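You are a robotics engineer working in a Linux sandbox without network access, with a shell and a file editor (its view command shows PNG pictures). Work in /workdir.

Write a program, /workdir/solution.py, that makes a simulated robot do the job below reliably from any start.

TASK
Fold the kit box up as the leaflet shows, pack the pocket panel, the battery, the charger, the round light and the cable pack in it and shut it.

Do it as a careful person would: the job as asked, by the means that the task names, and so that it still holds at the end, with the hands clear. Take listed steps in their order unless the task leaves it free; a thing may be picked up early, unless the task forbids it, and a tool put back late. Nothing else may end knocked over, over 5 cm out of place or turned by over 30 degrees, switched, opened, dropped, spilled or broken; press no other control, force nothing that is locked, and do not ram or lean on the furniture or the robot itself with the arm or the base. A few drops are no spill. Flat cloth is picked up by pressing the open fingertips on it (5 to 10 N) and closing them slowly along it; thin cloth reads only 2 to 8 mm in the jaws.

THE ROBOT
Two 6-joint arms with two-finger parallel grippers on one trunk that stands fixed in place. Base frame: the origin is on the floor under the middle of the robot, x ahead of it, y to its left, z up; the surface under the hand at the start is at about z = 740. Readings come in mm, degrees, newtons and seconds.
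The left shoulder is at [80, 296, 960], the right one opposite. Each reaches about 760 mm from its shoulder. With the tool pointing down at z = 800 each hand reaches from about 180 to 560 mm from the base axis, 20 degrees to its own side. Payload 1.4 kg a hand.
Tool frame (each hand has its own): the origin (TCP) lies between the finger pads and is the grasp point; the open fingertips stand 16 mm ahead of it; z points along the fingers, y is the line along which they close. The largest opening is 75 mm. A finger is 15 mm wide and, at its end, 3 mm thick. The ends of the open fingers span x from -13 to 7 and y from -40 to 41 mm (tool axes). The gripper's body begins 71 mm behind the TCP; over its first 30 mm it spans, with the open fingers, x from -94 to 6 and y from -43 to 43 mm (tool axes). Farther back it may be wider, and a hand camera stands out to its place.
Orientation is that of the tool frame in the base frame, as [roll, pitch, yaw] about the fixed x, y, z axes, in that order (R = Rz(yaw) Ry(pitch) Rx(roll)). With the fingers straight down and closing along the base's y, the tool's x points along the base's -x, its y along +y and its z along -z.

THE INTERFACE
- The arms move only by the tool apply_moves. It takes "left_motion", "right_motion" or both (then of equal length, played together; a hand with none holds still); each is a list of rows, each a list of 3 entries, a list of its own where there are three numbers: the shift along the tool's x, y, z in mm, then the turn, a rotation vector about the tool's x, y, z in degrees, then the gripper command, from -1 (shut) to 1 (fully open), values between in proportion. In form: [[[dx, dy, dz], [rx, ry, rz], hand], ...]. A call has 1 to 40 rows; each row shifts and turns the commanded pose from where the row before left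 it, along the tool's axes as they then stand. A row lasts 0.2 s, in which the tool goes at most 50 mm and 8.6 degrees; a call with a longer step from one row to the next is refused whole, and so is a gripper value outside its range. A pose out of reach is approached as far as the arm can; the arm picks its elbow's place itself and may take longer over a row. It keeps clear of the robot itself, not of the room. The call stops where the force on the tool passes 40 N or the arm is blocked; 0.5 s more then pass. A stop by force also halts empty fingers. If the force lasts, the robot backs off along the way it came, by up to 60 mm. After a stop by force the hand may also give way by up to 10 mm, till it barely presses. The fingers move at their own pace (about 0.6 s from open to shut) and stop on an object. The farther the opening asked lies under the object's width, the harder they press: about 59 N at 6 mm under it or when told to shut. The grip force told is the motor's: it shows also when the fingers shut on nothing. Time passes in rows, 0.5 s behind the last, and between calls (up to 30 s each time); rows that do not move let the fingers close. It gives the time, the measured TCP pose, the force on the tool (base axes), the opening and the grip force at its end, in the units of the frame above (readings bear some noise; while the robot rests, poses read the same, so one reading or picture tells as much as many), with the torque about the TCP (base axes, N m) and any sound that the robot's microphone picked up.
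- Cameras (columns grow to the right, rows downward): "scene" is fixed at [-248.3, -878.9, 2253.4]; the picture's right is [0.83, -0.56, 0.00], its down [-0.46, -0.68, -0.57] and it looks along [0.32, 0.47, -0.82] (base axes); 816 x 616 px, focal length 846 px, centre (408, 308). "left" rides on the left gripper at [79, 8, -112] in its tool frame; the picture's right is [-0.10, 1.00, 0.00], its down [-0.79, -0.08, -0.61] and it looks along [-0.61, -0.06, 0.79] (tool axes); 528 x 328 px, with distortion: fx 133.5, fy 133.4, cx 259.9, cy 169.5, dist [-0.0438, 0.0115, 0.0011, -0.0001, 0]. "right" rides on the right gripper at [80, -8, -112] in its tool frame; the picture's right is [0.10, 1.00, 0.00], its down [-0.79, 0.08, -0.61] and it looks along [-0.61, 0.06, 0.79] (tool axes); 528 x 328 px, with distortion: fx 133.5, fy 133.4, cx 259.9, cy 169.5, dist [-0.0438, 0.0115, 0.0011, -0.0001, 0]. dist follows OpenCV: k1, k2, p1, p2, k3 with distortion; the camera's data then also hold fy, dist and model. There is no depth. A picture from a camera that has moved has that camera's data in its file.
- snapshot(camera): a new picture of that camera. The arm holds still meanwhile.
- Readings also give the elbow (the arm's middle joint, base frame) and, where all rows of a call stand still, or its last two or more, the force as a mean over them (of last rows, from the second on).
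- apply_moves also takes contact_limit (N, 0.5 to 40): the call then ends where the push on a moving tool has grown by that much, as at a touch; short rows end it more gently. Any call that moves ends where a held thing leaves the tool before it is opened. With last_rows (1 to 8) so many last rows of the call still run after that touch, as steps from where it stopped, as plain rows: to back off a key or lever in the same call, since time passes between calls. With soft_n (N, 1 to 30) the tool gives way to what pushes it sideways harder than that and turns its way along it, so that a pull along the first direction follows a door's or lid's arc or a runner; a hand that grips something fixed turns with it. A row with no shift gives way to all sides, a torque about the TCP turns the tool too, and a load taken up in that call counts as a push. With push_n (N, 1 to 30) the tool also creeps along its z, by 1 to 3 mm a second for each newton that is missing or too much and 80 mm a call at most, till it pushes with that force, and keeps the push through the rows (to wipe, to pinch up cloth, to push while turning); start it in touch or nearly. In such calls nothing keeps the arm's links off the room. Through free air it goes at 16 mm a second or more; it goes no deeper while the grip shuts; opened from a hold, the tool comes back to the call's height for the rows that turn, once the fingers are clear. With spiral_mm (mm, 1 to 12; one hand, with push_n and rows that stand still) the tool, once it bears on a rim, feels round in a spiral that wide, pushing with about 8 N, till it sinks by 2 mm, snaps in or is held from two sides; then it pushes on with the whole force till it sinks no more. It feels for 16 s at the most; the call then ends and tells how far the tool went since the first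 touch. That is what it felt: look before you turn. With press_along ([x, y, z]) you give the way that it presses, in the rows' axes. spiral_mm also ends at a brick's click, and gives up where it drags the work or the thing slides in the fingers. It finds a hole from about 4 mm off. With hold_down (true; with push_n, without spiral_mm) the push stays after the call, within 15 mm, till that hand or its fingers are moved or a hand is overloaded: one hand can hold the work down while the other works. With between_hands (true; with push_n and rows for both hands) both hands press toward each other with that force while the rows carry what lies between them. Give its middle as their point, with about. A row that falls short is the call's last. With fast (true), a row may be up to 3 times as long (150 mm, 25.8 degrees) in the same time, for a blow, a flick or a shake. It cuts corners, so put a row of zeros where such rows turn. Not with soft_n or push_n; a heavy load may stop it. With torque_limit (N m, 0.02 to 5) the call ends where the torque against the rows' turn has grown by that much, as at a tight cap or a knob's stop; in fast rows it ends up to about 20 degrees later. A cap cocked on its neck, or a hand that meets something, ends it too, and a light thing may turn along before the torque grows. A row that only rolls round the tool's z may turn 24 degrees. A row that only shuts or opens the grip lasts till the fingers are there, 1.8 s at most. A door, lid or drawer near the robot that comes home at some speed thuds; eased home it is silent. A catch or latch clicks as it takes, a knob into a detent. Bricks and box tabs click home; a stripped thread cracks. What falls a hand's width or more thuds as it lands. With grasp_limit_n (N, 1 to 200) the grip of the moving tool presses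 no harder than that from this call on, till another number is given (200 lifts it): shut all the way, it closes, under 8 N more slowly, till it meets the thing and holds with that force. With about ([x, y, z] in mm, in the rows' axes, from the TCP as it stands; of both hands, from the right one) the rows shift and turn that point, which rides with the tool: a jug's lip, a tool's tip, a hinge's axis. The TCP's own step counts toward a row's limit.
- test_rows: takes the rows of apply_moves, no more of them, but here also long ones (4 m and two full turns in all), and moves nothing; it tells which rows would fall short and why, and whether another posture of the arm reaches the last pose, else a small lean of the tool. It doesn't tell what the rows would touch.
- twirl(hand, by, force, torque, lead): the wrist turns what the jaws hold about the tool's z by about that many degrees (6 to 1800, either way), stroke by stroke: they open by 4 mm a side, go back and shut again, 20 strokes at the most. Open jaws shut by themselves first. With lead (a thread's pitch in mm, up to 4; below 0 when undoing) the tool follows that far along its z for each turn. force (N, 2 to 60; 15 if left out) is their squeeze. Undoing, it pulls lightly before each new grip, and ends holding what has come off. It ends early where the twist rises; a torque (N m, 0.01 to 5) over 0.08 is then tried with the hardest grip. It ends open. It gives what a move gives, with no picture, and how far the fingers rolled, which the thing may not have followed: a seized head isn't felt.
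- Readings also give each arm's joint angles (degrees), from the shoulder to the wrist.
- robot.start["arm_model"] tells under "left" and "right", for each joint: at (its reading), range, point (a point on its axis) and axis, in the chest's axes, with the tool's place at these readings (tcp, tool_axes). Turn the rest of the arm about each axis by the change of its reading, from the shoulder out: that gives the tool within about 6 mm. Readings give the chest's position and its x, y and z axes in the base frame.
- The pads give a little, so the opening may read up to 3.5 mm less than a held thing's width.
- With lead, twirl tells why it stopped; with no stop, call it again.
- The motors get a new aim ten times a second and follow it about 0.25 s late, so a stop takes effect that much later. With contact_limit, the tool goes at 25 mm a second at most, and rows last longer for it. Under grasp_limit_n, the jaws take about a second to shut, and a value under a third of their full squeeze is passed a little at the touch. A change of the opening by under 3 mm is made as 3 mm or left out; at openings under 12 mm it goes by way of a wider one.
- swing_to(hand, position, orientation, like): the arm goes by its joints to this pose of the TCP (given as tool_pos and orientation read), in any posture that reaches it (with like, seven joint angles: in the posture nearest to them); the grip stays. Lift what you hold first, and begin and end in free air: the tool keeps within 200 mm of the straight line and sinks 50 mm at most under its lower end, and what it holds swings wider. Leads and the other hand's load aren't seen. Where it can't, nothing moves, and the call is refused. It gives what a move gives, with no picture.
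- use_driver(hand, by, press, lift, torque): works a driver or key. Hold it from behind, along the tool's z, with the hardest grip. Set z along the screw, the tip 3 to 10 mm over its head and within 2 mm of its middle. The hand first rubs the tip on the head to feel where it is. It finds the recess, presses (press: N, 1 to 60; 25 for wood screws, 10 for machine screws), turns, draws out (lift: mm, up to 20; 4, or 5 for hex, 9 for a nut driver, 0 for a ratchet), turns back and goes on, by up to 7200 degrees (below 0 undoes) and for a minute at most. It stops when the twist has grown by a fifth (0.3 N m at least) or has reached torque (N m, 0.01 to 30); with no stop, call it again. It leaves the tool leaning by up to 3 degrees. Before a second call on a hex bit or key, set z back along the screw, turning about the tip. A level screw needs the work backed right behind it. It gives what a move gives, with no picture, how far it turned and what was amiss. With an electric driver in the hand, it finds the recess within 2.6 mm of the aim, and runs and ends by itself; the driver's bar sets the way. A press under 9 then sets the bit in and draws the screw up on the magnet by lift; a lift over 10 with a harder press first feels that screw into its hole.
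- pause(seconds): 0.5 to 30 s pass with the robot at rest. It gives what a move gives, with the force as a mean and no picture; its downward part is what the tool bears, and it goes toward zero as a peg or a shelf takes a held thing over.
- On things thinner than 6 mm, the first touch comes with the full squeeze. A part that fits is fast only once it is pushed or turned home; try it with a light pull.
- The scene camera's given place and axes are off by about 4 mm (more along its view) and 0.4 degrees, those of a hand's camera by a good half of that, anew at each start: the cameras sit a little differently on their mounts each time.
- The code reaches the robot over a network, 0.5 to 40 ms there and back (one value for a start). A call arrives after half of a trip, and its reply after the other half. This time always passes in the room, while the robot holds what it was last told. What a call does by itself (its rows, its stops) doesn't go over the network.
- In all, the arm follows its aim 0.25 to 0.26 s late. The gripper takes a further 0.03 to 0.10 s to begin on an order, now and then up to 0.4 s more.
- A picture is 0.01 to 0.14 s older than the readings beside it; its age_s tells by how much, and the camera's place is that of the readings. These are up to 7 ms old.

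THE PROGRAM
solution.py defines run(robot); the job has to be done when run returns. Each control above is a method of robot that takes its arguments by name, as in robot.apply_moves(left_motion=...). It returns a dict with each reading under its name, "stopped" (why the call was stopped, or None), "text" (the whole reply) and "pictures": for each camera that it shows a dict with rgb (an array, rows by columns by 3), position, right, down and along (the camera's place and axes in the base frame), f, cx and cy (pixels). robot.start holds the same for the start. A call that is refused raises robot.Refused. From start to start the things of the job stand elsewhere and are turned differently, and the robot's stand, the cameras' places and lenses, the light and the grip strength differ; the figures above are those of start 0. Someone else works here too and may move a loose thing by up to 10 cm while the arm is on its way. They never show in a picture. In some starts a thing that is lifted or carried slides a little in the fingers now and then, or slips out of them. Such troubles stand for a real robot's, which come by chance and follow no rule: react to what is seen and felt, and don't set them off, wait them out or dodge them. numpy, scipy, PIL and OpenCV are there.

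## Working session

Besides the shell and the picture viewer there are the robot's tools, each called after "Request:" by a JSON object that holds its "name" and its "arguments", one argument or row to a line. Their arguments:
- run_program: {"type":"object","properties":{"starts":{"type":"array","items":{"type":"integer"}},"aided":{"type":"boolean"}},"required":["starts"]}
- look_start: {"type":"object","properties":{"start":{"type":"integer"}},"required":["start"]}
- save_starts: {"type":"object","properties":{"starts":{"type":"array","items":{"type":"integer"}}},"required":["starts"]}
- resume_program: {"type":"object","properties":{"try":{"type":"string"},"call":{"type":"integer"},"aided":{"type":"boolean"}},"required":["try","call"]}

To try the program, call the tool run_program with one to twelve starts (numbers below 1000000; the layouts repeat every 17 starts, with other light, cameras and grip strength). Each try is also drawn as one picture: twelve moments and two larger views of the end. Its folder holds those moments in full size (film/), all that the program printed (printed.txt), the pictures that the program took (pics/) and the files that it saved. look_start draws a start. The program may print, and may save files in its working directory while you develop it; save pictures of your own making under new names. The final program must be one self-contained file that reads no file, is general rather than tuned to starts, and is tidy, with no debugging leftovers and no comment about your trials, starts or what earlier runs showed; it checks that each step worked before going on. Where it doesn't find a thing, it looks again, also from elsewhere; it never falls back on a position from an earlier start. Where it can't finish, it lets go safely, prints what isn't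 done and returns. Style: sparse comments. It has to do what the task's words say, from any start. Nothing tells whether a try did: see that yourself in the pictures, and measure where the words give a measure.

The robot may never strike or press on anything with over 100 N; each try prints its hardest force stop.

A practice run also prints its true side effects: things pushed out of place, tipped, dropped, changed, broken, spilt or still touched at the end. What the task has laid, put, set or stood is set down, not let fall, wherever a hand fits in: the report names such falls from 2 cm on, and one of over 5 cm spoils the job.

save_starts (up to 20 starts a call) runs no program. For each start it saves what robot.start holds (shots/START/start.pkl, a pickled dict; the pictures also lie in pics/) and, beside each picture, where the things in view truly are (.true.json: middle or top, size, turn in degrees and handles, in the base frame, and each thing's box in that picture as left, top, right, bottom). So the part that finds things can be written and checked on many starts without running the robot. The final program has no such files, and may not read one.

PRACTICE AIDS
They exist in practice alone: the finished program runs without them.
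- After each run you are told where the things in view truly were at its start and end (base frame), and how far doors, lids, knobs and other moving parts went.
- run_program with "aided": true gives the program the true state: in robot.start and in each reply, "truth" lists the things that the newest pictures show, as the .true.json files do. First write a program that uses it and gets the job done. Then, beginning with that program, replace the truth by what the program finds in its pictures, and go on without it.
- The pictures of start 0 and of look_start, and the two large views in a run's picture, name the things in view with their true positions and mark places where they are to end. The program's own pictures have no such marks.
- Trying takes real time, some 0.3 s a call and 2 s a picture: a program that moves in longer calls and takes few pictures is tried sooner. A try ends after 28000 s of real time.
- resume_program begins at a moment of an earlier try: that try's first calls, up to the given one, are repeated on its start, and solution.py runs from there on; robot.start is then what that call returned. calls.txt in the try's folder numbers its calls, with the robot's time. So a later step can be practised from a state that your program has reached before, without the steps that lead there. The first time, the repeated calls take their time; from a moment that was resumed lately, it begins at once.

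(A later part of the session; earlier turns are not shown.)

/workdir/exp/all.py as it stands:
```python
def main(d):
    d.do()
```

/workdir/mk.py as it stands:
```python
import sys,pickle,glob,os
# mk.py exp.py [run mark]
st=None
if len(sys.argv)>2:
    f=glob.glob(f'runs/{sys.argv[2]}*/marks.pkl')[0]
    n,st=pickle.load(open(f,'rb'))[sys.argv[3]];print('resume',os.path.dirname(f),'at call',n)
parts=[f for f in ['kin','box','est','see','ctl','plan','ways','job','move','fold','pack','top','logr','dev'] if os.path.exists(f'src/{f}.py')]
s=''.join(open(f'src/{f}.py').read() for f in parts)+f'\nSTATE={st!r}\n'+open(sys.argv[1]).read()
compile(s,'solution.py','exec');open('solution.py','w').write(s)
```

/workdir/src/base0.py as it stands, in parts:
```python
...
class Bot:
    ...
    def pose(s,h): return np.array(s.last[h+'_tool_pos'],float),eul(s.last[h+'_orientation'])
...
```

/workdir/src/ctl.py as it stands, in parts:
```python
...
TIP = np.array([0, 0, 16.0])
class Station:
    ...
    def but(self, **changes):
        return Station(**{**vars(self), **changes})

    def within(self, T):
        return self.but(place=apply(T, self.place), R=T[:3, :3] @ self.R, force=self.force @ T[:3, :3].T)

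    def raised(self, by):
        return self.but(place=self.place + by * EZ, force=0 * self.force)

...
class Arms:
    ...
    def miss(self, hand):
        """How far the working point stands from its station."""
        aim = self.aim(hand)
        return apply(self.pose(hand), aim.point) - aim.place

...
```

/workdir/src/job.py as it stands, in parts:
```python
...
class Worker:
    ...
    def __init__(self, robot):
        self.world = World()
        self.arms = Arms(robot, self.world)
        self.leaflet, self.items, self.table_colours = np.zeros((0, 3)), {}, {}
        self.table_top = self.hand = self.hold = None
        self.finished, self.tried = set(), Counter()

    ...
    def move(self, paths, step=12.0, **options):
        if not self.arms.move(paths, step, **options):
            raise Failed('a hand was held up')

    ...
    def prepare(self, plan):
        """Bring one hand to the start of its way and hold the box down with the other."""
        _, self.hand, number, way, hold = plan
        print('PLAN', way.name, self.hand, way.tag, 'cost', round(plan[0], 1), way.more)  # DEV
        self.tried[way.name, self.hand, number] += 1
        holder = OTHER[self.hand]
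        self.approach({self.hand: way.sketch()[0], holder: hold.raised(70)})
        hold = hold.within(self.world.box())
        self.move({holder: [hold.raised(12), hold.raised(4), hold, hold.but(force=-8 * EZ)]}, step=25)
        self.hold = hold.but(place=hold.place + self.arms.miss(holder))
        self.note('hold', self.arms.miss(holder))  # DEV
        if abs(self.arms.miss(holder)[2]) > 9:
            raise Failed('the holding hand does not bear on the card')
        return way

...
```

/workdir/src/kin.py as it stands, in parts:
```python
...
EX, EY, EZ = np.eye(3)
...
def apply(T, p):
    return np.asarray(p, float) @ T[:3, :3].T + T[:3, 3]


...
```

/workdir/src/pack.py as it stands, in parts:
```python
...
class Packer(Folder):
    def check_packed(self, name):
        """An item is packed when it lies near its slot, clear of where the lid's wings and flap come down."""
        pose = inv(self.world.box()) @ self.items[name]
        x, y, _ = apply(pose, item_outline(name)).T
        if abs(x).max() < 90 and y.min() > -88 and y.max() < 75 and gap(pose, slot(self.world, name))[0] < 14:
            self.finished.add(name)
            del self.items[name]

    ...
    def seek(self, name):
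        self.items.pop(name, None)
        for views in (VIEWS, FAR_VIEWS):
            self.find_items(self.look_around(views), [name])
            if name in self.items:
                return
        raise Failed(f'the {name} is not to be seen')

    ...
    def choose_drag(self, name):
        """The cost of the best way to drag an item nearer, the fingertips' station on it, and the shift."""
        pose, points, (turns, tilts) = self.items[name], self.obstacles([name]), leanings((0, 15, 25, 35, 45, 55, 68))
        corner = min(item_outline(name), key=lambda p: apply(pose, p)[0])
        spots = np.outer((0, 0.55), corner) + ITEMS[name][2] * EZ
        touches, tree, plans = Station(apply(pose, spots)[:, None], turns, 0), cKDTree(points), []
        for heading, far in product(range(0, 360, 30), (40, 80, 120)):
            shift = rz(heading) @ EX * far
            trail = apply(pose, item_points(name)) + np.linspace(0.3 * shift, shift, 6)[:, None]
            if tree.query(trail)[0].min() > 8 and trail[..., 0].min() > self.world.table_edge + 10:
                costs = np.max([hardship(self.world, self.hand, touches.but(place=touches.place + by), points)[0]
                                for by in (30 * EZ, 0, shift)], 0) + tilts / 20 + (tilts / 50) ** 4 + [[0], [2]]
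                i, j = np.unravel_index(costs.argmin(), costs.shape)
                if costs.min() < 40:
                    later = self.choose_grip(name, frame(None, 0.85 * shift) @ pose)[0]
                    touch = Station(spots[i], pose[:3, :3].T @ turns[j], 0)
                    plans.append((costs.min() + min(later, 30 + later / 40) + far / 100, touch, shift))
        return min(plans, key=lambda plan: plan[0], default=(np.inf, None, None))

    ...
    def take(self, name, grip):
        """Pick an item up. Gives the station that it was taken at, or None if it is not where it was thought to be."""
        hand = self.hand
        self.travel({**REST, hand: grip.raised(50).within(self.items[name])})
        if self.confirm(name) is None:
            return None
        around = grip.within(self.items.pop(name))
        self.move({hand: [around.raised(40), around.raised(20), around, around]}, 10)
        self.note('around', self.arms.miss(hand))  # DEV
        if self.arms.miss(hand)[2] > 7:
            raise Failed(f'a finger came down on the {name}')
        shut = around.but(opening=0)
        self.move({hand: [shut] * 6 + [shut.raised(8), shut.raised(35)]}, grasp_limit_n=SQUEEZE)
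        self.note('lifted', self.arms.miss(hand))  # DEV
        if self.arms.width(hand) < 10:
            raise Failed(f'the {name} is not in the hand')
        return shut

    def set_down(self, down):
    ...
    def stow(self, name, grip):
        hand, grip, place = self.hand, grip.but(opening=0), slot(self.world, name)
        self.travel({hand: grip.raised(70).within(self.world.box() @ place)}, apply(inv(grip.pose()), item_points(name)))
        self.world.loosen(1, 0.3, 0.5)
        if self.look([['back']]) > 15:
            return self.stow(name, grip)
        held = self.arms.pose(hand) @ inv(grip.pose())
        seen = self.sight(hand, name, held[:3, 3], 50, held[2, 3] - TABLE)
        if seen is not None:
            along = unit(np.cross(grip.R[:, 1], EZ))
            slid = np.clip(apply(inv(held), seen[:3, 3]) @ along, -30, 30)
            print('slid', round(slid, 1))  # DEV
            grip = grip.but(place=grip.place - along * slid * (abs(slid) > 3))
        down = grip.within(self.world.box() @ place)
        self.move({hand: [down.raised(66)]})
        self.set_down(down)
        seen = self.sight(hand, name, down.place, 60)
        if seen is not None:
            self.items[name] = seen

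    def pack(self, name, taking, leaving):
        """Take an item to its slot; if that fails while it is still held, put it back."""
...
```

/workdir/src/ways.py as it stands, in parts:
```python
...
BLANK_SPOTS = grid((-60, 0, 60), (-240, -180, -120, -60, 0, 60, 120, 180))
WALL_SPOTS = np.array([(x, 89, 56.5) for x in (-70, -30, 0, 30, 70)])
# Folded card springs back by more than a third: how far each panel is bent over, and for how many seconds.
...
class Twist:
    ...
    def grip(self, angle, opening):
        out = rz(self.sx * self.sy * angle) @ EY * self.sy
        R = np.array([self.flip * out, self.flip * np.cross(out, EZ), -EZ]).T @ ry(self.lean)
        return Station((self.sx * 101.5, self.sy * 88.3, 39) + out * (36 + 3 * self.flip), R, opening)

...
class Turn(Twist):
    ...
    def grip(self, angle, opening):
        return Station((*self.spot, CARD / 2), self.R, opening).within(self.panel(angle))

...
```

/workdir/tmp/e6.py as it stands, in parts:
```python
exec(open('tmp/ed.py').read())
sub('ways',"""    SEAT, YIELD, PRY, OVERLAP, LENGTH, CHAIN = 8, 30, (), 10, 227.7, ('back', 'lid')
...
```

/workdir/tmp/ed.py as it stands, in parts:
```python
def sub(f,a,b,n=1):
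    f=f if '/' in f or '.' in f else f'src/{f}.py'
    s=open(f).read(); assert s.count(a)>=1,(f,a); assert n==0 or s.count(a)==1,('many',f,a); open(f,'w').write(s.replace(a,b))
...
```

```bash
cd /workdir && cat src/est.py
```

```text
def small(v):
    return frame(rot(v[3:6]), v[:3])


def camera_mount(hand):
    s = SIDE[hand]
    right, along = unit([-0.0973 * s, 0.9953, 0]), unit([-0.6091, -0.05955 * s, 0.7908])
    return frame(np.array([right, np.cross(along, right), along]).T, (79.5, 7.85 * s, -112))


class Picture:
    def __init__(self, camera, data, q=None):
        self.camera, self.q = camera, q
        self.rgb = cv2.GaussianBlur(data['rgb'].astype('f4'), (0, 0), 0.6)
        u, _, v = np.linalg.svd(np.array([data['right'], data['down'], data['along']]).T)
        self.given = frame(u @ v, data['position'])
        self.focal = np.array([data['f'], data.get('fy', data['f'])])
        self.centre = np.array([data['cx'], data['cy']]) - 0.5
        self.dist = np.array(data.get('dist', np.zeros(5)), float)
        warm = warmth(self.rgb)
        self.cardness = np.select([warm > 0.17, warm < -0.05, self.rgb[..., 2] > 110], [1, -1, -0.4])

    def project(self, X):
        z = np.maximum(X[..., 2], 1e-3)
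        x, y = X[..., 0] / z, X[..., 1] / z
        k1, k2, p1, p2, k3 = self.dist
        r = np.minimum(x * x + y * y, 9)
        d = 1 + r * (k1 + r * (k2 + r * k3))
        bent = [x * d + 2 * p1 * x * y + p2 * (r + 2 * x * x), y * d + p1 * (r + 2 * y * y) + 2 * p2 * x * y]
        return np.stack(bent, -1) * self.focal + self.centre

    def rays(self, pixels):
        X = np.concatenate([(pixels - self.centre) / self.focal, np.ones(pixels.shape[:-1] + (1,))], -1)
        for _ in range(8 if self.dist.any() else 0):
            X[..., :2] += 0.8 * (pixels - self.project(X)) / self.focal
        return X / np.linalg.norm(X, axis=-1, keepdims=True)

    def shows(self, pixels, border=3):
        return ((pixels > border) & (pixels < np.array(self.rgb.shape[1::-1]) - 1 - border)).all(-1)

    def sample(self, pixels):
        return cv2.remap(self.rgb, pixels.astype('f4'), None, cv2.INTER_LINEAR)


def warmth(rgb):
    return (rgb[..., 0] - rgb[..., 2]) / (rgb[..., 0] + rgb[..., 2] + 10)


class World:
    """A Kalman filter over the errors of both arms and all cameras, the box's pose and its folds."""
    ARM = {'left': slice(0, 28), 'right': slice(28, 56)}
    SCENE, BOX, FOLDS = slice(56, 62), slice(62, 68), slice(68, 82)
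    # joint offsets, play, sag, the arm's foot, the camera's mount
    PLAY = np.array([0.15, 0.04, 0.04, 0.08, 0.12, 0.2])
    ARM_SPREAD = np.r_[1.5, 1.5, 1.5, 3, 3, 3, PLAY, 0.08, 0.1, 0.3, 0.5, 6, 6, 6, 1, 1, 1, 3, 2, 3, 0.3, 0.3, 0.3]
    SAG = np.array([0.03, 0.05, 0.35, 0.8])
    MASSES = np.array([1.47, 0.98, 0.47, 1.1])

    def __init__(self):
        self.x, self.table_edge = np.zeros(82), 0.0
        spread = np.r_[self.ARM_SPREAD, self.ARM_SPREAD, 4, 4, 9, 0.35, 0.35, 0.35, np.zeros(20)]
        self.P = np.diag(spread ** 2 + 1e-6)

    def arm_errors(self, hand, q, x=None):
        """What the joints truly stand beyond their readings, and how the arm's foot is displaced."""
        e = (self.x if x is None else x)[self.ARM[hand]]
        T, points, axes = chain(hand, q)
        gripper = T[..., None, :3, :] @ (-44, 0, -105, 1)
        centres = np.concatenate([(points[..., 1:3, :] + points[..., 2:4, :]) / 2, points[..., 4:5, :], gripper], -2)
        beyond = np.zeros_like(q) + e[:6] + e[6:12]
        for j in range(1, 5):
            lever = self.MASSES[j - 1:] @ (centres[..., j - 1:, :] - points[..., j:j + 1, :])
            torque = 9.81e-3 * (lever[..., 0] * axes[..., j, 1] - lever[..., 1] * axes[..., j, 0])
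            beyond[..., j] += (self.SAG[j - 1] + e[11 + j]) * torque
        foot = frame(None, (60, 300 * SIDE[hand], 960))
        return beyond, foot @ small(e[16:22]) @ inv(foot)

    def tool(self, hand, q, x=None):
        beyond, foot = self.arm_errors(hand, q, x)
        return foot @ fk(hand, q + beyond)

    def joints_for(self, hand, T):
        """The readings at which the tool truly is at T."""
        q = ik(hand, T)
        for _ in range(2):
            beyond, foot = self.arm_errors(hand, q)
            q = ik(hand, inv(foot) @ T) - beyond
        return q

    def camera(self, pic, x=None):
        x = self.x if x is None else x
        if pic.camera == 'scene':
            return pic.given @ small(x[self.SCENE])
        return self.tool(pic.camera, pic.q, x) @ small(x[self.ARM[pic.camera]][22:]) @ camera_mount(pic.camera)

    def box(self, x=None):
        b = (self.x if x is None else x)[self.BOX]
        return frame(rz(b[5]) @ rot((b[3], b[4], 0)), b[:3] + (0, 0, TABLE))

    def put_box(self, pose):
        self.x[self.BOX][[0, 1, 5]] = *pose[:2, 3], atan2d(pose[1, 0], pose[0, 0])

    def fold(self, name):
        return self.x[self.FOLDS][CREASES.index(name)]

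    def reset(self, index, value, spread):
        index = np.arange(82)[index]
        self.x[index] = value
        self.P[index, :] = 0
        self.P[:, index] = 0
        self.P[index, index] = np.square(spread) + 1e-6

    def expect(self, name, angle, spread):
        self.reset(self.FOLDS.start + CREASES.index(name), angle, spread)

    def loosen(self, shift, turn, fold=0.0):
        self.P[self.BOX, self.BOX] += np.diag(np.square([shift, shift, 0, 0, 0, turn]))
        free = (self.x[self.FOLDS] > 5) & (self.P.diagonal()[self.FOLDS] > 1e-4)
        self.P[self.FOLDS, self.FOLDS] += np.diag(np.square(fold * free))

    def forget_play(self, hand):
        start = self.ARM[hand].start
        self.reset(slice(start + 6, start + 12), 0, self.PLAY)

    def regain(self, pictures, unsure):
        """Search for the box's pose and for these groups of folds by its silhouette. True if they come out far off."""
        views = [(pic, inv(self.camera(pic))) for pic in pictures]

        def score(x):
            return sum(coverage(pic, camera @ self.box(x), x[self.FOLDS]) for pic, camera in views)

        def best_of(moves, margin):
            trials = [self.x + move for move in moves]
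            scores = list(map(score, trials))
            if max(scores) <= score(self.x) + margin:
                return False
            self.x = trials[np.argmax(scores)]
            return True

        shifts = np.eye(82)[self.BOX][[0, 1, 5]] * [[1], [1], [0.3]]
        shifts, before = np.vstack([shifts, -shifts]), self.x
        for size in (40, 20, 10, 5, 2):
            while best_of(size * shifts, 5):
                pass
        self.loosen(8, 2.5)
        for names in unsure:
            axes = np.eye(82)[self.FOLDS][[CREASES.index(name) for name in names]]
            turns = np.array(list(product(range(-10, 116, (5, 12, 24)[len(names) - 1]), repeat=len(names)))) - axes @ self.x
            if best_of(turns[abs(turns).max(1) > 8] @ axes, 0.004 * abs(score(self.x)) + 50):
                while best_of(np.array(list(product((-4, 0, 4), repeat=len(names)))) @ axes, 5):
                    pass
                for name in names:
                    self.expect(name, self.fold(name), 8)
        return abs(self.x - before).max() > 8

    def update(self, pictures, unsure):
        """Take in pictures, starting from what is known or from a new search, whichever explains more edges."""
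        afresh = deepcopy(self)
        counts = list(map(self.absorb, pictures))
        if afresh.regain(pictures, unsure):
            other = list(map(afresh.absorb, pictures))
            if abs(afresh.x - self.x).max() > 6: print('REGAIN' if sum(other) > sum(counts) + 10 else 'regain', counts, other, afresh.x[self.BOX][[0, 1, 5]].round(), [(n, round(afresh.fold(n))) for n in CREASES if abs(afresh.fold(n) - self.fold(n)) > 6])  # DEV
            if sum(other) > sum(counts) + 10:
                self.x, self.P = afresh.x, afresh.P
                counts = other  # DEV
        self.counts = counts  # DEV

    def view(self, pic):
        """The box in the camera's frame, and how that pose and the folds change with the state."""
        M = inv(self.camera(pic)) @ self.box()
        G = np.zeros((20, 82))
        G[6:, self.FOLDS] = np.eye(14)
        for i in np.r_[self.ARM.get(pic.camera, self.SCENE), self.BOX]:
            x = self.x.copy()
            x[i] += 0.01
            D = inv(M) @ inv(self.camera(pic, x)) @ self.box(x)
            G[:6, i] = np.r_[D[:3, 3], np.degrees([D[2, 1], D[0, 2], D[1, 0]])] / 0.01
        return M, G

    def absorb(self, pic):
        """Fit the box's outline to a picture. Gives the number of edge points that agree."""
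        M, G = self.view(pic)
        S = G @ self.P @ G.T + 1e-8 * np.eye(20)
        fit = fit_outline(pic, M, self.x[self.FOLDS], S)
        if fit is None:
            return 0
        pose, folds, information, pull, count = fit
        prior = self.x.copy()
        for _ in range(2):
            D = inv(M) @ pose
            miss = np.r_[D[:3, 3], rotvec(D[:3, :3]), folds - self.x[self.FOLDS]] + G @ (self.x - prior)
            gain = self.P @ G.T @ np.linalg.inv(np.eye(20) + information @ G @ self.P @ G.T)
            self.x = prior + gain @ (information @ miss + pull)
            P = self.P - gain @ information @ G @ self.P
            M, G = self.view(pic)
        self.P = (P + P.T) / 2
        if pic.camera in HANDS:
            self.forget_play(pic.camera)
        return count


def coverage(pic, M, folds):
    """How many more pixels of card than of background lie within the box's silhouette."""
    mask = np.zeros(pic.rgb.shape[:2], 'u1')
    for name, T in panel_poses(folds).items():
        X = apply(M @ T, RIMS[name])
        if (X[:, 2] > 5).any():
            cv2.fillPoly(mask, [pic.project(X[X[:, 2] > 5]).round().astype('i4')], 1)
    return pic.cardness[mask > 0].sum()


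def visible_edges(pic, M, folds):
    """Outline points that the camera sees: pixels, outward normals, what lies behind, and their derivatives."""
    local = panel_poses(folds)
    poses = np.array([M @ local[name] for name in NAMES])
    R, t = poses[EDGE_OWNER, :3, :3], poses[EDGE_OWNER, :3, 3]
    X = np.einsum('nij,nj->ni', R, EDGE_POINTS) + t
    out, up = np.einsum('nij,nj->ni', R, EDGE_NORMALS), R[:, :, 2]
    from_above, rim_seen = ((X + up * CARD / 2) * up).sum(1) < 0, (X * out).sum(1) < 0
    X = X + up * np.where(rim_seen, np.where(from_above, 1, CARD - 1), np.where(from_above, CARD, 0))[:, None]
    u = pic.project(X)
    keep = (X[:, 2] > 15) & pic.shows(u)
    X, u, out, up, from_above, owner = (a[keep] for a in (X, u, out, up, from_above, EDGE_OWNER))
    along = pic.project(X + 0.3 * np.cross(up, out)) - u
    n = along[:, ::-1] * (-1, 1) * np.where(from_above, 1, -1)[:, None]
    n /= np.linalg.norm(n, axis=1, keepdims=True) + 1e-12
    behind, far = cast(poses, pic.rays(np.vstack([u + 1.5 * n, u + 3.5 * n, u - 0.5 * n])))
    behind, far = behind.reshape(3, -1), far.reshape(3, -1)
    seen = far.min(0) > np.linalg.norm(X, axis=1) - 6
    slope = np.stack([((pic.project(X + 0.1 * e) - u) * n).sum(1) * 10 for e in np.eye(3)], 1)
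    J = np.zeros((len(X), 20))
    J[:, :3] = slope @ M[:3, :3]
    J[:, 3:6] = np.radians(np.cross(X - M[:3, 3], slope)) @ M[:3, :3]
    for k, name in enumerate(NAMES):
        own = owner == k
        while name != 'base':
            parent, point, axis, _ = PANELS[name]
            T = poses[NAMES.index(name)]
            J[own, 5 + NAMES.index(name)] = np.radians(np.cross(X[own] - apply(T, point), slope[own]) @ T[:3, :3] @ axis)
            name = parent
    return u[seen], n[seen], behind[:2].max(0)[seen], J[seen], owner[seen]


def find_edges(pic, u, n, reach):
    """Along each normal, the offset of the step from card to table, and whether there is one."""
    s = np.arange(-reach - 3, reach + 3.01, 0.5)
    rgb = pic.sample(u[:, None] + s[None, :, None] * n[:, None])
    colour, warm = rgb[..., 0] - rgb[..., 2], warmth(rgb)
    step = (colour[:, 5:-7] - colour[:, 7:-5]) * ((warm[:, :-12] > 0.1) & (warm[:, 12:] < -0.05))
    best, top = step.argmax(1), step.max(1)
    near = abs(np.arange(step.shape[1]) - best[:, None]) < 4
    weight = np.clip(step - 0.6 * top[:, None], 0, None) * near
    return weight @ s[6:-6] / (weight.sum(1) + 1e-9), top > 6


def fit_outline(pic, M, folds, S):
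    """Refine the box's pose M in the camera's frame and its folds, whose covariance is S. None if too few edges agree."""
    prior, d, reach = np.linalg.inv(S), np.zeros(20), None
    for _ in range(12):
        u, n, behind, J, _ = visible_edges(pic, M @ small(d), folds + d[6:])
        u, n, J = u[behind < 0], n[behind < 0], J[behind < 0]
        if len(u) < 12:
            return None
        if reach is None:
            reach = np.clip(2.5 * np.percentile(np.sqrt(((J @ S) * J).sum(1)), 85), 4, 30)
        e, found = find_edges(pic, u, n, round(reach))
        J, e = J[found], e[found]
        move = np.zeros(20)
        for _ in range(8):
            w = 1 / (1 + ((e - J @ move) / max(0.5, reach / 5)) ** 2) ** 2 / 0.8 ** 2
            information = J.T @ (J * w[:, None])
            move = np.linalg.solve(information + prior, J.T @ (w * e) - prior @ d)
        d += move
        if reach <= 2.5:
            break
        reach = max(2.5, reach * 0.7)
    count = int((abs(e - J @ move) < 0.8).sum())
    if count < max(12, 0.6 * len(e)):
        return None
    return M @ small(d), folds + d[6:], information, prior @ d, count
```

```bash
cd /workdir && python3 - <<'EOF'
import glob,re
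for f in sorted(glob.glob('runs/*/out.txt')):
    n=int(f[5:8])
    if n<52: continue
    t=open(f).read()
    for blk in t.split('PLAN ')[1:]:
        L=blk.split('\n')
        if re.search(r'89\. *\]',L[0]):
            h=[l for l in L[:6] if ' hold ' in l]; k=[l for l in L[:6] if ' look ' in l]
            print(f[5:-8], re.sub(r' +',' ',re.sub(r'flip.*cost \S+','',L[0])), re.sub(r' +',' ',re.search(r'hold (\[.*?\])',h[0])[1]) if h else None, re.search(r'look (\[.*?\])',k[0])[1] if k else None)
print()
for f in sorted(glob.glob('runs/*/out.txt')):
    t=open(f).read()
    for blk in t.split('GRIP ')[1:]:
        L=blk.split('PLAN')[0].split('\n')
        for i,l in enumerate(L):
            if 'left the tool' in l: print(f[5:-8], L[0][:24], '| after', L[i-1].split()[1:3], l[:40])
EOF
python3 - <<'EOF'
import pickle
L=pickle.load(open('/workdir/runs/079_start127/log.pkl','rb'))
for i in range(236,243):
    t={x['name']:x for x in L[i][2].get('truth',[])}
    print(i,L[i][0],L[i][2].get('right_tool_pos'),L[i][2].get('right_orientation'),[ (t[k]['centre'],t[k]['yaw']) for k in ('kit box',) if k in t])
EOF
```

```text
053_start40 lid left 0 [ 0. 0.6 30. 0. 89. ] [-0. 0.5 -0.3] [12, 198]
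056_start53 lid right -30 [ 0. 0.4 15. -30. 89. ] [-1.1 0.1 -0.7] [204, 57]
056_start53 lid right -30 [ 0. 0.1 15. -30. 89. ] None [71, 44]
056_start53 lid right -30 [ 0. 0.1 15. -30. 89. ] [-5.5 12.5 -8.5] [42, 26]
056_start53 lid right -30 [ 0. 0.1 15. -30. 89. ] [-2.7 0.8 -0.5] [172, 74]
056_start60 lid right -30 [ 0. 0.6 30. -30. 89. ] [ 0.3 -0.9 1.9] [178, 0]
056_start66 lid right -30 [ 0. 0.6 30. -30. 89. ] [1.1 0.7 0.3] [143, 27]
058_start56 lid right -30 [ 0. 0.6 30. -30. 89. ] [-0.1 1.1 0.7] [93, 0]
058_start58 lid right -30 [ 0. 0.6 30. -30. 89. ] [-0.7 -2.4 1. ] [149, 0]
058_start63 lid right -30 [ 0. 0.6 30. -30. 89. ] None [190, 0]
058_start63 lid right -30 [ 0. 0.5 15. -30. 89. ] [ 1.8 1.3 -0.3] [203, 43]
059_start55 lid right -30 [ 0. 0.4 15. -30. 89. ] [ 0.2 1.2 -0.4] [219, 0]
059_start57 lid left -30 [ 0. 1. 30. -30. 89.] None [0, 106]
059_start57 lid left 0 [ 0.3 0.3 15. 30. 89. ] [1.4 1.7 0.4] [14, 194]
059_start57 lid left 30 [ 1.5 0.3 15. 30. 89. ] [ 1.1 -1.5 0.4] [42, 193]
059_start57 lid left -30 [ 1.5 1. 30. -30. 89. ] [ 1.7 -0.1 0.2] [12, 176]
059_start57 lid left 30 [ 0. 0.1 15. 30. 89. ] [ 1.6 -0.6 0.5] [0, 149]
059_start57 lid left 0 [ 1.7 0.1 15. 0. 89. ] [0.7 0. 0.7] [60, 158]
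059_start57 lid left 30 [ 1.5 0.1 15. 30. 89. ] None [28, 0]
059_start57 lid left 0 [ 1.5 0.1 15. 0. 89. ] [ 5.1 -4.2 -5.8] [0, 53]
059_start59 lid right -30 [ 0. 0.5 15. -30. 89. ] [-0.1 1.5 -0.1] [221, 0]
059_start61 lid right -30 [ 0. 0.5 15. -30. 89. ] [-0. 1.1 -0.8] [196, 0]
059_start62 lid right -30 [ 0. 0.5 15. -30. 89. ] [-0.9 0.3 -1.9] [212, 0]
059_start64 lid right 0 [ 0. 1. 30. 30. 89.] [-0.8 1.2 -0.4] [199, 0]
060_start65 lid right -30 [ 0. 0.5 15. -30. 89. ] [ 0.7 -2. 1.6] [239, 20]
060_start67 lid right -30 [ 0. 0.5 15. -30. 89. ] [-0.4 -0.4 -0.4] [221, 0]
060_start68 lid right -30 [ 0. 1. 30. -30. 89.] [ 0.3 -1.4 0.6] [168, 44]
060_start71 lid right -30 [ 0. 0.4 15. -30. 89. ] [-0.9 -1.1 0.5] [190, 0]
060_start74 lid left -30 [ 0. 1. 30. -30. 89.] None [59, 252, 222]
060_start74 lid left 0 [ 0.5 0.2 15. 30. 89. ] [-1.8 -2. -1.2] [0, 199]
061_start70 lid right 30 [ 1.5 1. 30. 30. 89. ] [-0.6 2. -0.9] [116, 0]
061_start73 lid right -30 [ 0. 0.5 15. -30. 89. ] [-0.3 1.7 -0.5] [151, 0]
061_start75 lid right 0 [ 0. 1. 30. 0. 89.] [ 2.4 -0.4 1.9] [189, 0]
061_start77 lid right 0 [ 0. 1.5 30. 0. 89. ] [ 1.7 -2.2 2.8] [162, 12]
061_start91 lid left -30 [ 0. 1. 30. -30. 89.] [ 0.1 -0.4 0.8] [0, 173]
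062_start86 lid right 30 [ 0. 1. 30. 30. 89.] [ 1.3 -0.6 0.3] [165, 0]
069_start82 lid right 30 [ 0. 1. 30. 30. 89.] [-1.1 0.9 -0.3] [215, 0]
072_start75 lid right -30 [ 0. 0.3 15. -30. 89. ] [0.2 1.1 0.3] [225, 0]
077_start108 lid left 30 [ 1.5 0.7 15. 30. 89. ] [-2. -0.2 -1.2] [46, 178]
077_start78 lid right 0 [ 0. 0.2 15. -30. 89. ] [-0.7 1.4 -1.9] [169, 0]
077_start82 lid right -30 [ 1.5 0.9 15. -30. 89. ] [-1.9 1.9 -1.5] [234, 43]
077_start85 lid right -30 [ 1.5 0.3 15. -30. 89. ] [ 0.2 1.4 -0.5] [168, 40]
079_start120 lid right -30 [ 0. 0.4 15. -30. 89. ] [-1.9 2.6 -1.2] [183, 0]
079_start121 lid right 30 [ 1.5 1. 30. 30. 89. ] [-0.6 -0.4 1.6] [184, 0]
079_start122 lid right -30 [ 1.5 0.2 15. -30. 89. ] [-2.8 4.3 -2.1] [187, 93]
079_start123 lid right -30 [ 0. 0.3 15. -30. 89. ] [-2.7 7.7 -4.2] [206, 0]
079_start123 lid right -30 [ 1.5 0.1 15. -30. 89. ] [-0.3 12. -6.4] [165, 0]
079_start124 lid right -30 [ 0. 0.2 15. -30. 89. ] [-2. 2.5 -1.8] [140, 0]
079_start127 lid right -30 [ 0.1 0.3 15. -30. 89. ] [-1.5 4.8 -2.5] [232, 0]

059_start57 cable pack left 0.0 36 0 | after ['lifted', '['] !! 302 stopped in row 1 (left hand): the
061_start91 battery right 0.8 38 0 | after ['lifted', '['] !! 250 stopped in row 8 (right hand): th
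077_start108 charger left 0.8 40 0 | after ['around', '[1.6'] !! 267 stopped in row 10 (left hand): th
077_start85 round light left 0.0 48  | after ['lifted', '[-0.4'] !! 299 stopped in row 11 (left hand): th
079_start127 battery right 5.1 38 12 | after ['lifted', '['] !! 260 stopped in row 4 (right hand): th
079_start127 battery right 8.6 38 12 | after ['around', '[-0.8'] !! 293 stopped in row 10 (right hand): t
236 apply_moves [554.1, -252.2, 801.7] [-179.8, -0.6, 88.8] [([362.0, 12.0, 741.0], -164.0)]
237 snapshot None None [([362.0, 12.0, 741.0], -164.0)]
238 apply_moves [554.5, -253.9, 771.9] [-179.6, -0.4, 88.7] [([362.0, 12.0, 741.0], -164.0)]
239 apply_moves [495.8, -355.6, 816.4] [-179.9, -0.8, 88.7] [([370.0, -3.0, 741.0], -179.0)]
240 apply_moves [495.3, -356.0, 810.5] [179.6, -0.7, 114.5] [([370.0, -3.0, 741.0], -179.0)]
241 snapshot None None [([370.0, -3.0, 741.0], -179.0)]
242 apply_moves [493.1, -354.1, 761.0] [179.5, -0.6, 115.5] [([368.0, 1.0, 741.0], -178.0)]
```

```bash
cd /workdir && cat src/plan.py
```

```text
def hand_balls():
    """x, y, z, radius, and the finger that the ball rides on."""
    balls = [(-46, 0, -115, 34, 0), (-44, 0, -166, 43, 0), (84, 0, -118, 24, 0), (45, 0, -120, 15, 0),
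             (12, 0, -118, 15, 0)]
    for s in (-1, 1):
        balls += [(0, s, 11, 6, s), (-4, 3 * s, -5, 10, s), (-12, 5 * s, -28, 17, s), (-12, 13 * s, -55, 17, s),
                  (-45, 12 * s, -52, 18, s), (-78, 12 * s, -62, 17, s), (-16, 26 * s, -82, 22, 0),
                  (-74, 26 * s, -82, 22, 0)]
    return np.array(balls, float)


HAND_BALLS = hand_balls()
RADII = np.r_[HAND_BALLS[:, 3], 42, 45, 38, 38, 38, 38, 45, 43, 43, 43, 43, 48]
REST = {h: np.array([SIDE[h] * 25, 10, 100, 70, 0, 0.0]) for h in HANDS}
ROUTE_STEPS = 51
Route = namedtuple('Route', 'q balls room cost length')


def told_body(hand, q, opening):
    """Centres of the balls that cover a hand and its arm, as the robot takes them to be."""
    T, points, axes = chain(hand, q)
    local = HAND_BALLS[:, :3] + np.multiply.outer(opening, np.outer(HAND_BALLS[:, 4], EY / 2))
    gripper = local @ np.swapaxes(T[..., :3, :3], -1, -2) + T[..., None, :3, 3]
    motor = points[..., 4:5, :] + 68 * axes[..., 4:5, :]
    forearm = np.linspace(points[..., 3, :], points[..., 2, :], 5, endpoint=False, axis=-2)
    upper_arm = np.linspace(points[..., 2, :], points[..., 1, :], 6, axis=-2)
    return np.concatenate([gripper, motor, forearm, upper_arm], -2)


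def body(world, hand, q, opening):
    beyond, foot = world.arm_errors(hand, q)
    return apply(foot, told_body(hand, q + beyond, opening))


def room_between(a, b):
    squares = (a * a).sum(-1)[..., None] + (b * b).sum(-1)[..., None, :] - 2 * a @ np.swapaxes(b, -1, -2)
    return (np.sqrt(abs(squares)) - RADII[:, None] - RADII).min((-1, -2))


def room_to_trunk(balls):
    plate = np.linalg.norm(np.maximum(abs(balls - (0, 0, 826)) - (162, 433, 31), 0), axis=-1)
    shoulders = np.linalg.norm(abs(balls) - np.clip(balls, (60, 300, 860), (60, 300, 960)), axis=-1) - 63
    return (np.minimum(plate, shoulders) - RADII)[..., :-4].min(-1)


def room_around(balls, points):
    """The gap from a body to these points, to the table and to the robot's trunk."""
    table = np.where(RADII > 12, balls[..., 2] - TABLE + 6, np.inf)
    things = cKDTree(points).query(balls, distance_upper_bound=90)[0] if len(points) else np.inf
    return np.minimum((np.minimum(table, things) - RADII).min(-1), room_to_trunk(balls))


def shortfall(value, wanted):
    """A cost that reaches 10 where nothing is left of the wanted margin."""
    return 10 * np.square(np.maximum(1 - value / wanted, 0))


def panel_samples(step=10.0):
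    samples = {}
    for name, (_, _, _, outline) in PANELS.items():
        low, high = outline.min(0) + 0.5, outline.max(0) - 0.5
        grid = np.meshgrid(*[np.linspace(a, b, int((b - a) / step) + 2) for a, b in zip(low, high)], [CARD / 2])
        grid = np.stack(grid, -1).reshape(-1, 3)
        samples[name] = grid[inside(outline, grid)]
    return samples


PANEL_SAMPLES = panel_samples()


def card_points(world, without=(), **folds):
    """Points on the card that stands up, with some folds at other angles than now."""
    poses = panel_poses([folds.get(name, world.fold(name)) for name in CREASES])
    points = np.vstack([apply(poses[name], PANEL_SAMPLES[name]) for name in NAMES if name not in without])
    return apply(world.box(), points[points[:, 2] > 9])


def leanings(tilts, roll_step=45, heading_step=30):
    """Tool orientations that lean to all sides by these angles and are rolled all round, and their tilts."""
    leans = [(tilt, heading) for tilt in tilts for heading in (range(0, 360, heading_step) if tilt else (0,))]
    pairs = [(rot(rz(heading) @ EY * tilt) @ rz(roll) @ DOWN, tilt)
             for tilt, heading in leans for roll in range(0, 360, roll_step)]
    return tuple(np.array(column) for column in zip(*pairs))


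def hardship(world, hand, stations, points, spare=0):
    """The cost of standing at each station for want of reach, room or table, and the body there."""
    q, command = postures(world, hand, stations)
    balls = body(world, hand, q, stations.opening)
    margin = np.minimum(slack(q), slack(command))
    margin = np.minimum(margin, room_to_trunk(told_body(hand, command, stations.opening)) - 4)
    room = room_around(balls, points) + spare
    unborne = (stations.place[..., 2] < TABLE + 4.3) & (stations.place[..., 0] < world.table_edge + 12)
    return shortfall(margin, 12) + shortfall(room, 12) + 50 * ((margin < 1) | unborne) + 20 * (room < 3), balls


def detours(hand, a, b):
    """Corners of joint paths from a to b: straight, lifted, and by way of places all over the table."""
    def lifted(q):
        higher = ik(hand, frame(None, np.outer(np.linspace(0, 80, 5), EZ)) @ fk(hand, q))
        return higher[max(np.flatnonzero(slack(higher) > 3), default=0)]

    yaw, reach, height = np.mgrid[-75:76:15, 250:501:80, 90:291:100].reshape(3, -1)
    places = rz(yaw)[..., 0] * reach[:, None] + np.outer(TABLE + height, EZ) + (60, 300 * SIDE[hand], 0)
    vias = ik(hand, frame(rz(yaw) @ ry((height - 70) / 7) @ DOWN, places))
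    vias = np.vstack([vias[slack(vias) > 3], REST[hand]])
    vias[:, 5] = (a[5] + b[5]) / 2
    c, d = lifted(a), lifted(b)
    hoists = [(0, -up, bend, 0, 0, 0) for up, bend in ((0, 0), (10, 0), (20, 0), (28, 0), (30, 25))]
    return ([(a, *via, b) for via in [[], *vias[:, None]]] + [(a, c, via, d, b) for via in vias]
            + [(a, c, c + i, d + j, d, b) for i, j in product(hoists, hoists) if min(slack(c + i), slack(d + j)) > 0])


def rate_routes(world, hand, opening, points, load, corner_lists):
    paths, lengths = [], []
    for corners in corner_lists:
        way = np.r_[0, np.cumsum(abs(np.diff(corners, axis=0) * (2, 2, 2, 1, 1, 1)).max(1) + 1e-3)]
        paths.append(interp1d(way, corners, axis=0)(np.linspace(0, way[-1], ROUTE_STEPS)))
        lengths.append(way[-1] / 300)
    q, length = np.array(paths), np.array(lengths)
    balls = body(world, hand, q, opening)
    room = np.minimum(room_around(balls, points), (balls[..., 2] - RADII).min(-1) - TABLE)
    cost = shortfall(slack(q), 4).mean(1)
    if load is not None:
        T = world.tool(hand, q)
        carried = load @ np.swapaxes(T[..., :3, :3], -1, -2) + T[..., None, :3, 3]
        height = carried[..., 2].min(-1) - TABLE
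        room = np.min([room, height, cKDTree(points).query(carried, distance_upper_bound=60)[0].min(-1) - 5], 0)
        cost += height.max(1) / 150
    cost += shortfall(room, 25).mean(1) * length * 3 + shortfall(room, 10).max(1)
    return list(map(Route, q, balls, room, cost, length))


def route_options(world, hand, start, goal, opening, points, load):
    """The best few paths of one arm; where all are tight, they are bent at random for more room."""
    rate, chance = partial(rate_routes, world, hand, opening, points, load), np.random.default_rng(0)
    routes = rate(detours(hand, start, goal))
    for spread in np.geomspace(14, 2, 16):
        routes.sort(key=lambda route: route.cost + route.length)
        if routes[0].cost < 2:
            break
        corners = np.repeat([route.q[::10] for route in routes[:5]], 12, 0)
        bends = chance.normal(size=(60, 1, 6)) * (chance.random((60, 4, 1)) < 0.6) + chance.normal(size=(60, 4, 6)) / 3
        corners[:, 1:-1] += bends * spread * (0.7, 0.7, 1, 1.5, 1.5, 2.5)
        routes += rate(corners)
    return (sorted(routes, key=lambda route: route.cost + route.length)[:3]
            + sorted(routes, key=lambda route: route.cost + route.length - SIDE[hand] * route.balls[25, 0, 1] / 100)[:2])


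def find_routes(world, starts, goals, openings, points, loads):
    """Joint paths for both arms that keep clear of the points and of each other, and the room along them."""
    options = [route_options(world, h, starts[h], goals.get(h, starts[h]), openings[h], points, loads.get(h)) for h in HANDS]
    steps = np.arange(ROUTE_STEPS)
    early, late = np.r_[steps, 0 * steps + steps[-1]], np.r_[0 * steps, steps]
    plans = []
    for a, b, (i, j) in product(*options, ((steps, steps), (early, late), (late, early))):
        length = max(a.length, b.length) + min(a.length, b.length) * (0.3 if i is j else 1)
        room = room_between(a.balls[i], b.balls[j])
        plans.append((a.cost + b.cost + length + shortfall(room.min(), 35), (room, a.room[i], b.room[j]), a.q[i], b.q[j]))
    _, rooms, *routes = min(plans, key=lambda plan: plan[0])
    if _ > 6: print('route', round(_, 1), np.min(rooms, 1).round(), np.argmin(rooms, 1))  # DEV
    return {h: q for h, q in zip(HANDS, routes) if h in goals or np.ptp(q, axis=0).max() > 1}, np.min(rooms, 0)
```

```bash
cd /workdir && cat > tmp/moved.py <<'EOF'
import glob,pickle,sys,numpy as np
for f in sorted(glob.glob('runs/*/log.pkl')):
    if int(f[5:8])<int(sys.argv[1]): continue
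    try: L=pickle.load(open(f,'rb'))
    except Exception: continue
    last={};out=[]
    for i,(n,kw,r) in enumerate(L):
        for t in r.get('truth',[]):
            k=t['name']
            if k.startswith('kit box '): continue
            c=np.array(t['centre'])
            if k in last and k=='leaflet' and np.linalg.norm(c-last[k][1])>3: out.append(f'{k} {last[k][0]}-{i} {(c-last[k][1])}')
            last[k]=(i,c)
    if out: print(f[5:-8],out)
EOF
python3 tmp/moved.py 40; grep -l "box has moved" runs/0[5-8]*/out.txt | tr '\n' ' '; grep -h -i -o "someone[^;]*" runs/*/*.txt | sort | uniq -c | head; cat src/see.py
```

```text
runs/056_start53/out.txt runs/058_start63/out.txt runs/059_start57/out.txt runs/069_start78/out.txt runs/069_start82/out.txt 

CELL = 4.0
MAP = np.stack(np.meshgrid(np.arange(60, 900, CELL), np.arange(-700, 700, CELL), [TABLE], indexing='ij'), -1)[:, :, 0]


def colours_at(world, pic, points):
    """What a picture shows at a sheet of points; black where they are out of its view."""
    X = apply(inv(world.camera(pic)), points)
    pixels = pic.project(X)
    return pic.sample(np.where((pic.shows(pixels, 1) & (X[..., 2] > 10))[..., None], pixels, -9))


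def best_placing(evidence, stencil, yaws):
    """Where on the map a stencil, a function of x and y, agrees best with the evidence; and how well."""
    span = np.arange(-400, 401, CELL)
    square = np.stack(np.meshgrid(span, span, indexing='ij'), -1)
    best = (-np.inf,)
    for yaw in yaws:
        kernel = stencil(square @ rz(yaw)[:2, :2]).astype('f4')
        scores = cv2.filter2D(evidence.astype('f4'), -1, kernel, borderType=cv2.BORDER_CONSTANT) / abs(kernel).sum()
        cell = np.unravel_index(scores.argmax(), scores.shape)
        best = max(best, (scores[cell], *MAP[cell][:2], yaw))
    return best


def blank_stencil():
    shape = np.zeros((1200, 1200), 'u1')
    for *_, outline in PANELS.values():
        cv2.fillPoly(shape, [np.round(outline[:, ::-1] + 600).astype('i4')], 1)
    shape = 2.0 * shape - cv2.dilate(shape, np.ones((61, 61), 'u1'))
    return lambda p: shape[tuple(np.moveaxis(p + 600, -1, 0).astype(int))]


def calibrate(pictures):
    """Find the flat blank, and with its outline the errors of the cameras and arms."""
    warm = np.array([warmth(colours_at(World(), pic, MAP)) for pic in pictures])
    card, table = (warm > 0.17).sum(0), (warm < -0.05).sum(0)
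    score, x, y, yaw = best_placing((card - table) / (card + table + 1), blank_stencil(), range(-180, 180, 4))
    best = (0, None)
    for first in range(0, len(pictures), 3) if score > 0.4 else ():
        world, waiting = World(), pictures[first:] + pictures[:first]
        world.reset(World.BOX, (x, y, 0, 0, 0, yaw), (15, 15, 0, 0, 0, 3))
        for _ in range(2):
            waiting = [pic for pic in waiting if not world.absorb(pic)]
        best = max(best, (len(pictures) - len(waiting), world), key=lambda pair: pair[0])
        if best[0] > 0.8 * len(pictures):
            break
    print('blank', round(score, 2), x, y, yaw, first, best[0], end=' ')  # DEV
    return best[1] if best[0] > 0.5 * len(pictures) else None


# Width, length and height.
ITEMS = {'pocket panel': (52, 110, 16), 'battery': (38, 68, 19), 'charger': (40, 56, 18),
         'round light': (48, 48, 18), 'cable pack': (36, 60, 18)}


def table_colour(world, pictures):
    rgb = np.array([colours_at(world, pic, MAP[60:180, 50:300]) for pic in pictures])
    return np.median(rgb[warmth(rgb) < -0.05], axis=0)


def classify(rgb, table):
    """Masks of what each colour may belong to, judged against the table's colour in the same camera."""
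    r, light, b = np.moveaxis(np.log((rgb + 3) / (table + 3)), -1, 0)
    red, blue = r - light, b - light
    return {
        'table': (abs(red) < 0.08) & (abs(blue + 0.015) < 0.065) & (light > -0.9),
        'card': (abs(red - 0.35) < 0.07) & (abs(blue + 0.43) < 0.1),
        'paper': (abs(red - 0.2) < 0.06) & (abs(blue + 0.18) < 0.06) & (light > -0.2),
        'pocket panel': (blue - red > 0.1) & (blue > 0.08) & (abs(light + 0.65) < 0.55),
        'battery': (red < 0.08) & (red + blue < -0.3) & (blue < -0.2),
        'charger': (red > 0.46) & (blue < -0.55 * red),
        'round light': (abs(red - 0.19) < 0.08) & (abs(blue + 0.3) < 0.1) & (light > np.where(blue < -1.37 * red, -0.4, 0.3)),
        'cable pack': (red > 0.55) & (blue > -0.4 * red),
    }


def item_outline(name):
    width, length, _ = ITEMS[name]
    if width == length:
        return rz(np.arange(0, 360, 20)) @ EX * width / 2
    return np.array([(-1, -1, 0), (1, -1, 0), (1, 1, 0), (-1, 1, 0)]) * (width / 2, length / 2, 0)


def spot_item(world, pictures, tables, name, area, floor):
    """The cell of the area where the pictures agree on a patch of the item's colour and size, if any."""
    width, length, height = ITEMS[name]
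    masks = [classify(colours_at(world, pic, MAP + (floor + height) * EZ), tables[pic.camera]) for pic in pictures]
    own, table, card = (np.sum([mask[kind] for mask in masks], 0) for kind in (name, 'table', 'card'))
    radius = CELL * np.hypot(*np.mgrid[-26:27, -26:27])
    core, ring = radius < width / 2, abs(radius - np.hypot(width, length) / 2 - 25) < 10
    scores = cv2.filter2D(own / np.maximum(own + table + card, 1), -1, core / core.sum() - 3 * ring / ring.sum())
    scores = scores * area * np.sqrt(cv2.blur(own.astype(float), (7, 7)))
    return MAP[np.unravel_index(scores.argmax(), scores.shape)] + floor * EZ if scores.max() > 0.1 else None


def best_turn(match):
    """The best score of a match over all turns of an item and all places in a millimetre map, and that pose."""
    def fit(yaw):
        scores = match(yaw)
        _, score, _, (y, x) = cv2.minMaxLoc(scores)
        return score, yaw, (x - len(scores) // 2, y - len(scores) // 2, 0)

    _, yaw, _ = max(map(fit, range(0, 180, 6)))
    score, yaw, shift = max(map(fit, range(yaw - 4, yaw + 5)))
    return score, frame(rz(yaw), shift)


def match_silhouette(evidence, eye, name, yaw):
    top = item_outline(name) @ rz(yaw).T
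    corners = np.vstack([top, top + (eye - top) * ITEMS[name][2] / eye[2]])[:, 1::-1] + 80
    kernel = cv2.fillConvexPoly(np.zeros((161, 161), 'f4'), cv2.convexHull((16 * corners).astype('i4')), 1, shift=4)
    return cv2.matchTemplate(evidence, kernel / kernel.sum(), cv2.TM_CCORR)


def ridges(grey):
    return np.clip(cv2.GaussianBlur(grey, (0, 0), 1.2) - cv2.GaussianBlur(grey, (0, 0), 3.5), -0.15, 0.15)


def match_cells(seen, yaw):
    """The pocket panel is matched by the white lines round its cells, as glare can wash its colour out."""
    x, y = np.moveaxis(abs(np.moveaxis(np.mgrid[-62:63, -62:63], 0, -1) @ rz(yaw)[:2, :2]), -1, 0)
    zones = (x > 26) | (y > 55.5), (x > 23.7) | (y > 53.3), (x > 20.5) | (y > 48.5) | ((y + 1) % 16.5 < 2)
    kernel = ridges(np.select(zones, (0.1, -0.1, 0.5)).astype('f4'))
    return cv2.matchTemplate(seen, kernel / np.square(kernel).sum(), cv2.TM_CCORR)


def hidden_by_box(world, pic, sheet):
    camera = inv(world.camera(pic))
    rays = apply(camera, sheet[::5, ::5])
    _, far = cast([camera @ world.box() @ T for T in panel_poses(world.x[World.FOLDS]).values()], rays.reshape(-1, 3))
    hidden = cv2.dilate((far < 1).reshape(rays.shape[:2]).astype('u1'), np.ones((3, 3), 'u1'))
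    return cv2.resize(hidden, sheet.shape[:2]) > 0


def find_item(world, pictures, tables, name, area, floor=0.0, guess=None):
    """The pose of an item's underside, from the picture that shows it best; None if it is not in the area."""
    middle = spot_item(world, pictures, tables, name, area, floor)
    if middle is None and guess is None:
        return None
    middle = np.array([*(guess if middle is None else middle)[:2], TABLE + floor])
    span, views = np.arange(-125.0, 126), []
    sheet = middle + np.stack(np.meshgrid(span, span, [ITEMS[name][2]], indexing='ij'), -1)[:, :, 0]
    for pic in pictures:
        if name == 'pocket panel':
            for sag in np.outer((-6, -3, 0, 3) if floor > 20 else 0, EZ):
                red = colours_at(world, pic, sheet + sag)[..., 0]
                score, pose = best_turn(partial(match_cells, ridges(np.log(red + 20))))
                views.append((score, score, frame(None, sag) @ pose))
        else:
            masks, eye = classify(colours_at(world, pic, sheet), tables[pic.camera]), world.camera(pic)[:3, 3] - middle
            own = cv2.morphologyEx(masks[name].astype('f4'), cv2.MORPH_CLOSE, np.ones((9, 9), 'u1'))
            ground = masks['table'] | masks['card'] & ~hidden_by_box(world, pic, sheet)
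            evidence = cv2.GaussianBlur(own - (ground & (own == 0)), (0, 0), 1.5)
            score, pose = best_turn(partial(match_silhouette, evidence, eye, name))
            views.append((score * abs(evidence[75:-75, 75:-75]).mean() ** 3 * pic.focal[0] * eye[2] / (eye @ eye), score, pose))
    _, score, pose = max(views, key=lambda view: view[0])
    print(name[:5], round(score, 2), end=' ')  # DEV
    return frame(None, middle) @ pose if score > (0.5 if name == 'pocket panel' and guess is not None else 0.22) else None


def leaflet_stencil(p):
    x, y = p[..., 0], abs(p[..., 1])
    return 2.0 * ((x > 0) & (x < 20) & (y < 210)) - ((x > -24) & (x < 20) & (y < 250))


def find_surroundings(world, pictures, tables):
    """The part of the map that is table top, and points on the leaflet."""
    masks = [classify(colours_at(world, pic, MAP), tables[pic.camera]) for pic in pictures]
    table, card, paper = (np.sum([mask[kind] for mask in masks], 0) for kind in ('table', 'card', 'paper'))
    score, x, y, yaw = best_placing((paper - table - card) / (paper + table + card + 1), leaflet_stencil, range(-45, 46))
    print('leaflet', round(score, 2), x, y, yaw, end=' ')  # DEV
    board = np.array([(0, across, up) for across in range(-210, 211, 14) for up in range(0, 301, 15)])
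    top = table + card >= 2
    xs, ys = np.flatnonzero(top.mean(1) > 0.35), np.flatnonzero(top.mean(0) > 0.35)
    top[:] = False
    top[xs[0]:xs[-1] + 1, ys[0]:ys[-1] + 1] = True
    return top, apply(frame(rz(yaw) @ ry(21), (x, y, TABLE)), board) if score > 0.25 else None
```

```bash
cd /workdir && cat > tmp/e.py <<'EOF'
exec(open('tmp/ed.py').read())
sub('src/job.py', """        self.move({holder: [hold.raised(12), hold.raised(4), hold, hold.but(force=-8 * EZ)]}, step=25)
        self.hold = hold.but(place=hold.place + self.arms.miss(holder))
        self.note('hold', self.arms.miss(holder))  # DEV
        if abs(self.arms.miss(holder)[2]) > 9:
""", """        self.move({holder: [*map(hold.raised, (12, 4, 0, -3)), hold.raised(-3).but(force=-5 * EZ)]}, step=25)
        self.hold = hold.but(place=apply(self.arms.pose(holder), TIP))
        self.note('hold', self.hold.place - hold.place)  # DEV
        if not -5.5 < (self.hold.place - hold.place)[2] < 9:
""")
sub('src/ways.py', "(x, 89, 56.5)", "(x, 87.5, 56.5)")
sub('src/pack.py', """                                for by in (30 * EZ, 0, shift)], 0) + tilts / 20 + (tilts / 50) ** 4 + [[0], [2]]
""", """                                for by in (30 * EZ, *np.linspace(0, shift, far // 40 + 1), shift + 45 * EZ)], 0)
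                costs += tilts / 20 + (tilts / 50) ** 4 + [[0], [2]]
""")
sub('src/job.py', "self.finished, self.tried = set(), Counter()", "self.finished, self.laid, self.tried = set(), set(), Counter()")
sub('src/pack.py', """        \"\"\"An item is packed when it lies near its slot, clear of where the lid's wings and flap come down.\"\"\"
""", """        \"\"\"An item is packed when it has been laid near its slot, clear of where the lid's wings and flap come down.\"\"\"
""")
sub('src/pack.py', """        around = grip.within(self.items.pop(name))
""", """        around = grip.within(self.items.pop(name))
        self.laid.discard(name)
""")
sub('src/pack.py', """        self.set_down(down)
        seen""", """        self.set_down(down)
        self.laid.add(name)
        seen""")
sub('src/top.py', """        if name in self.items:
            self.check_packed""", """        if name in self.items and name in self.laid:
            self.check_packed""")
EOF
python3 tmp/e.py; python3 build.py | tail -60
```

```text
unused in up {'angle'}
unused const MORPH_CLOSE
unused const BORDER_CONSTANT
unused const INTER_LINEAR
2059 lines; over 120: 44 max 173 | prints 3
```

```bash
cd /workdir && python3 mk.py exp/all.py
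```

```text
(no output)
```

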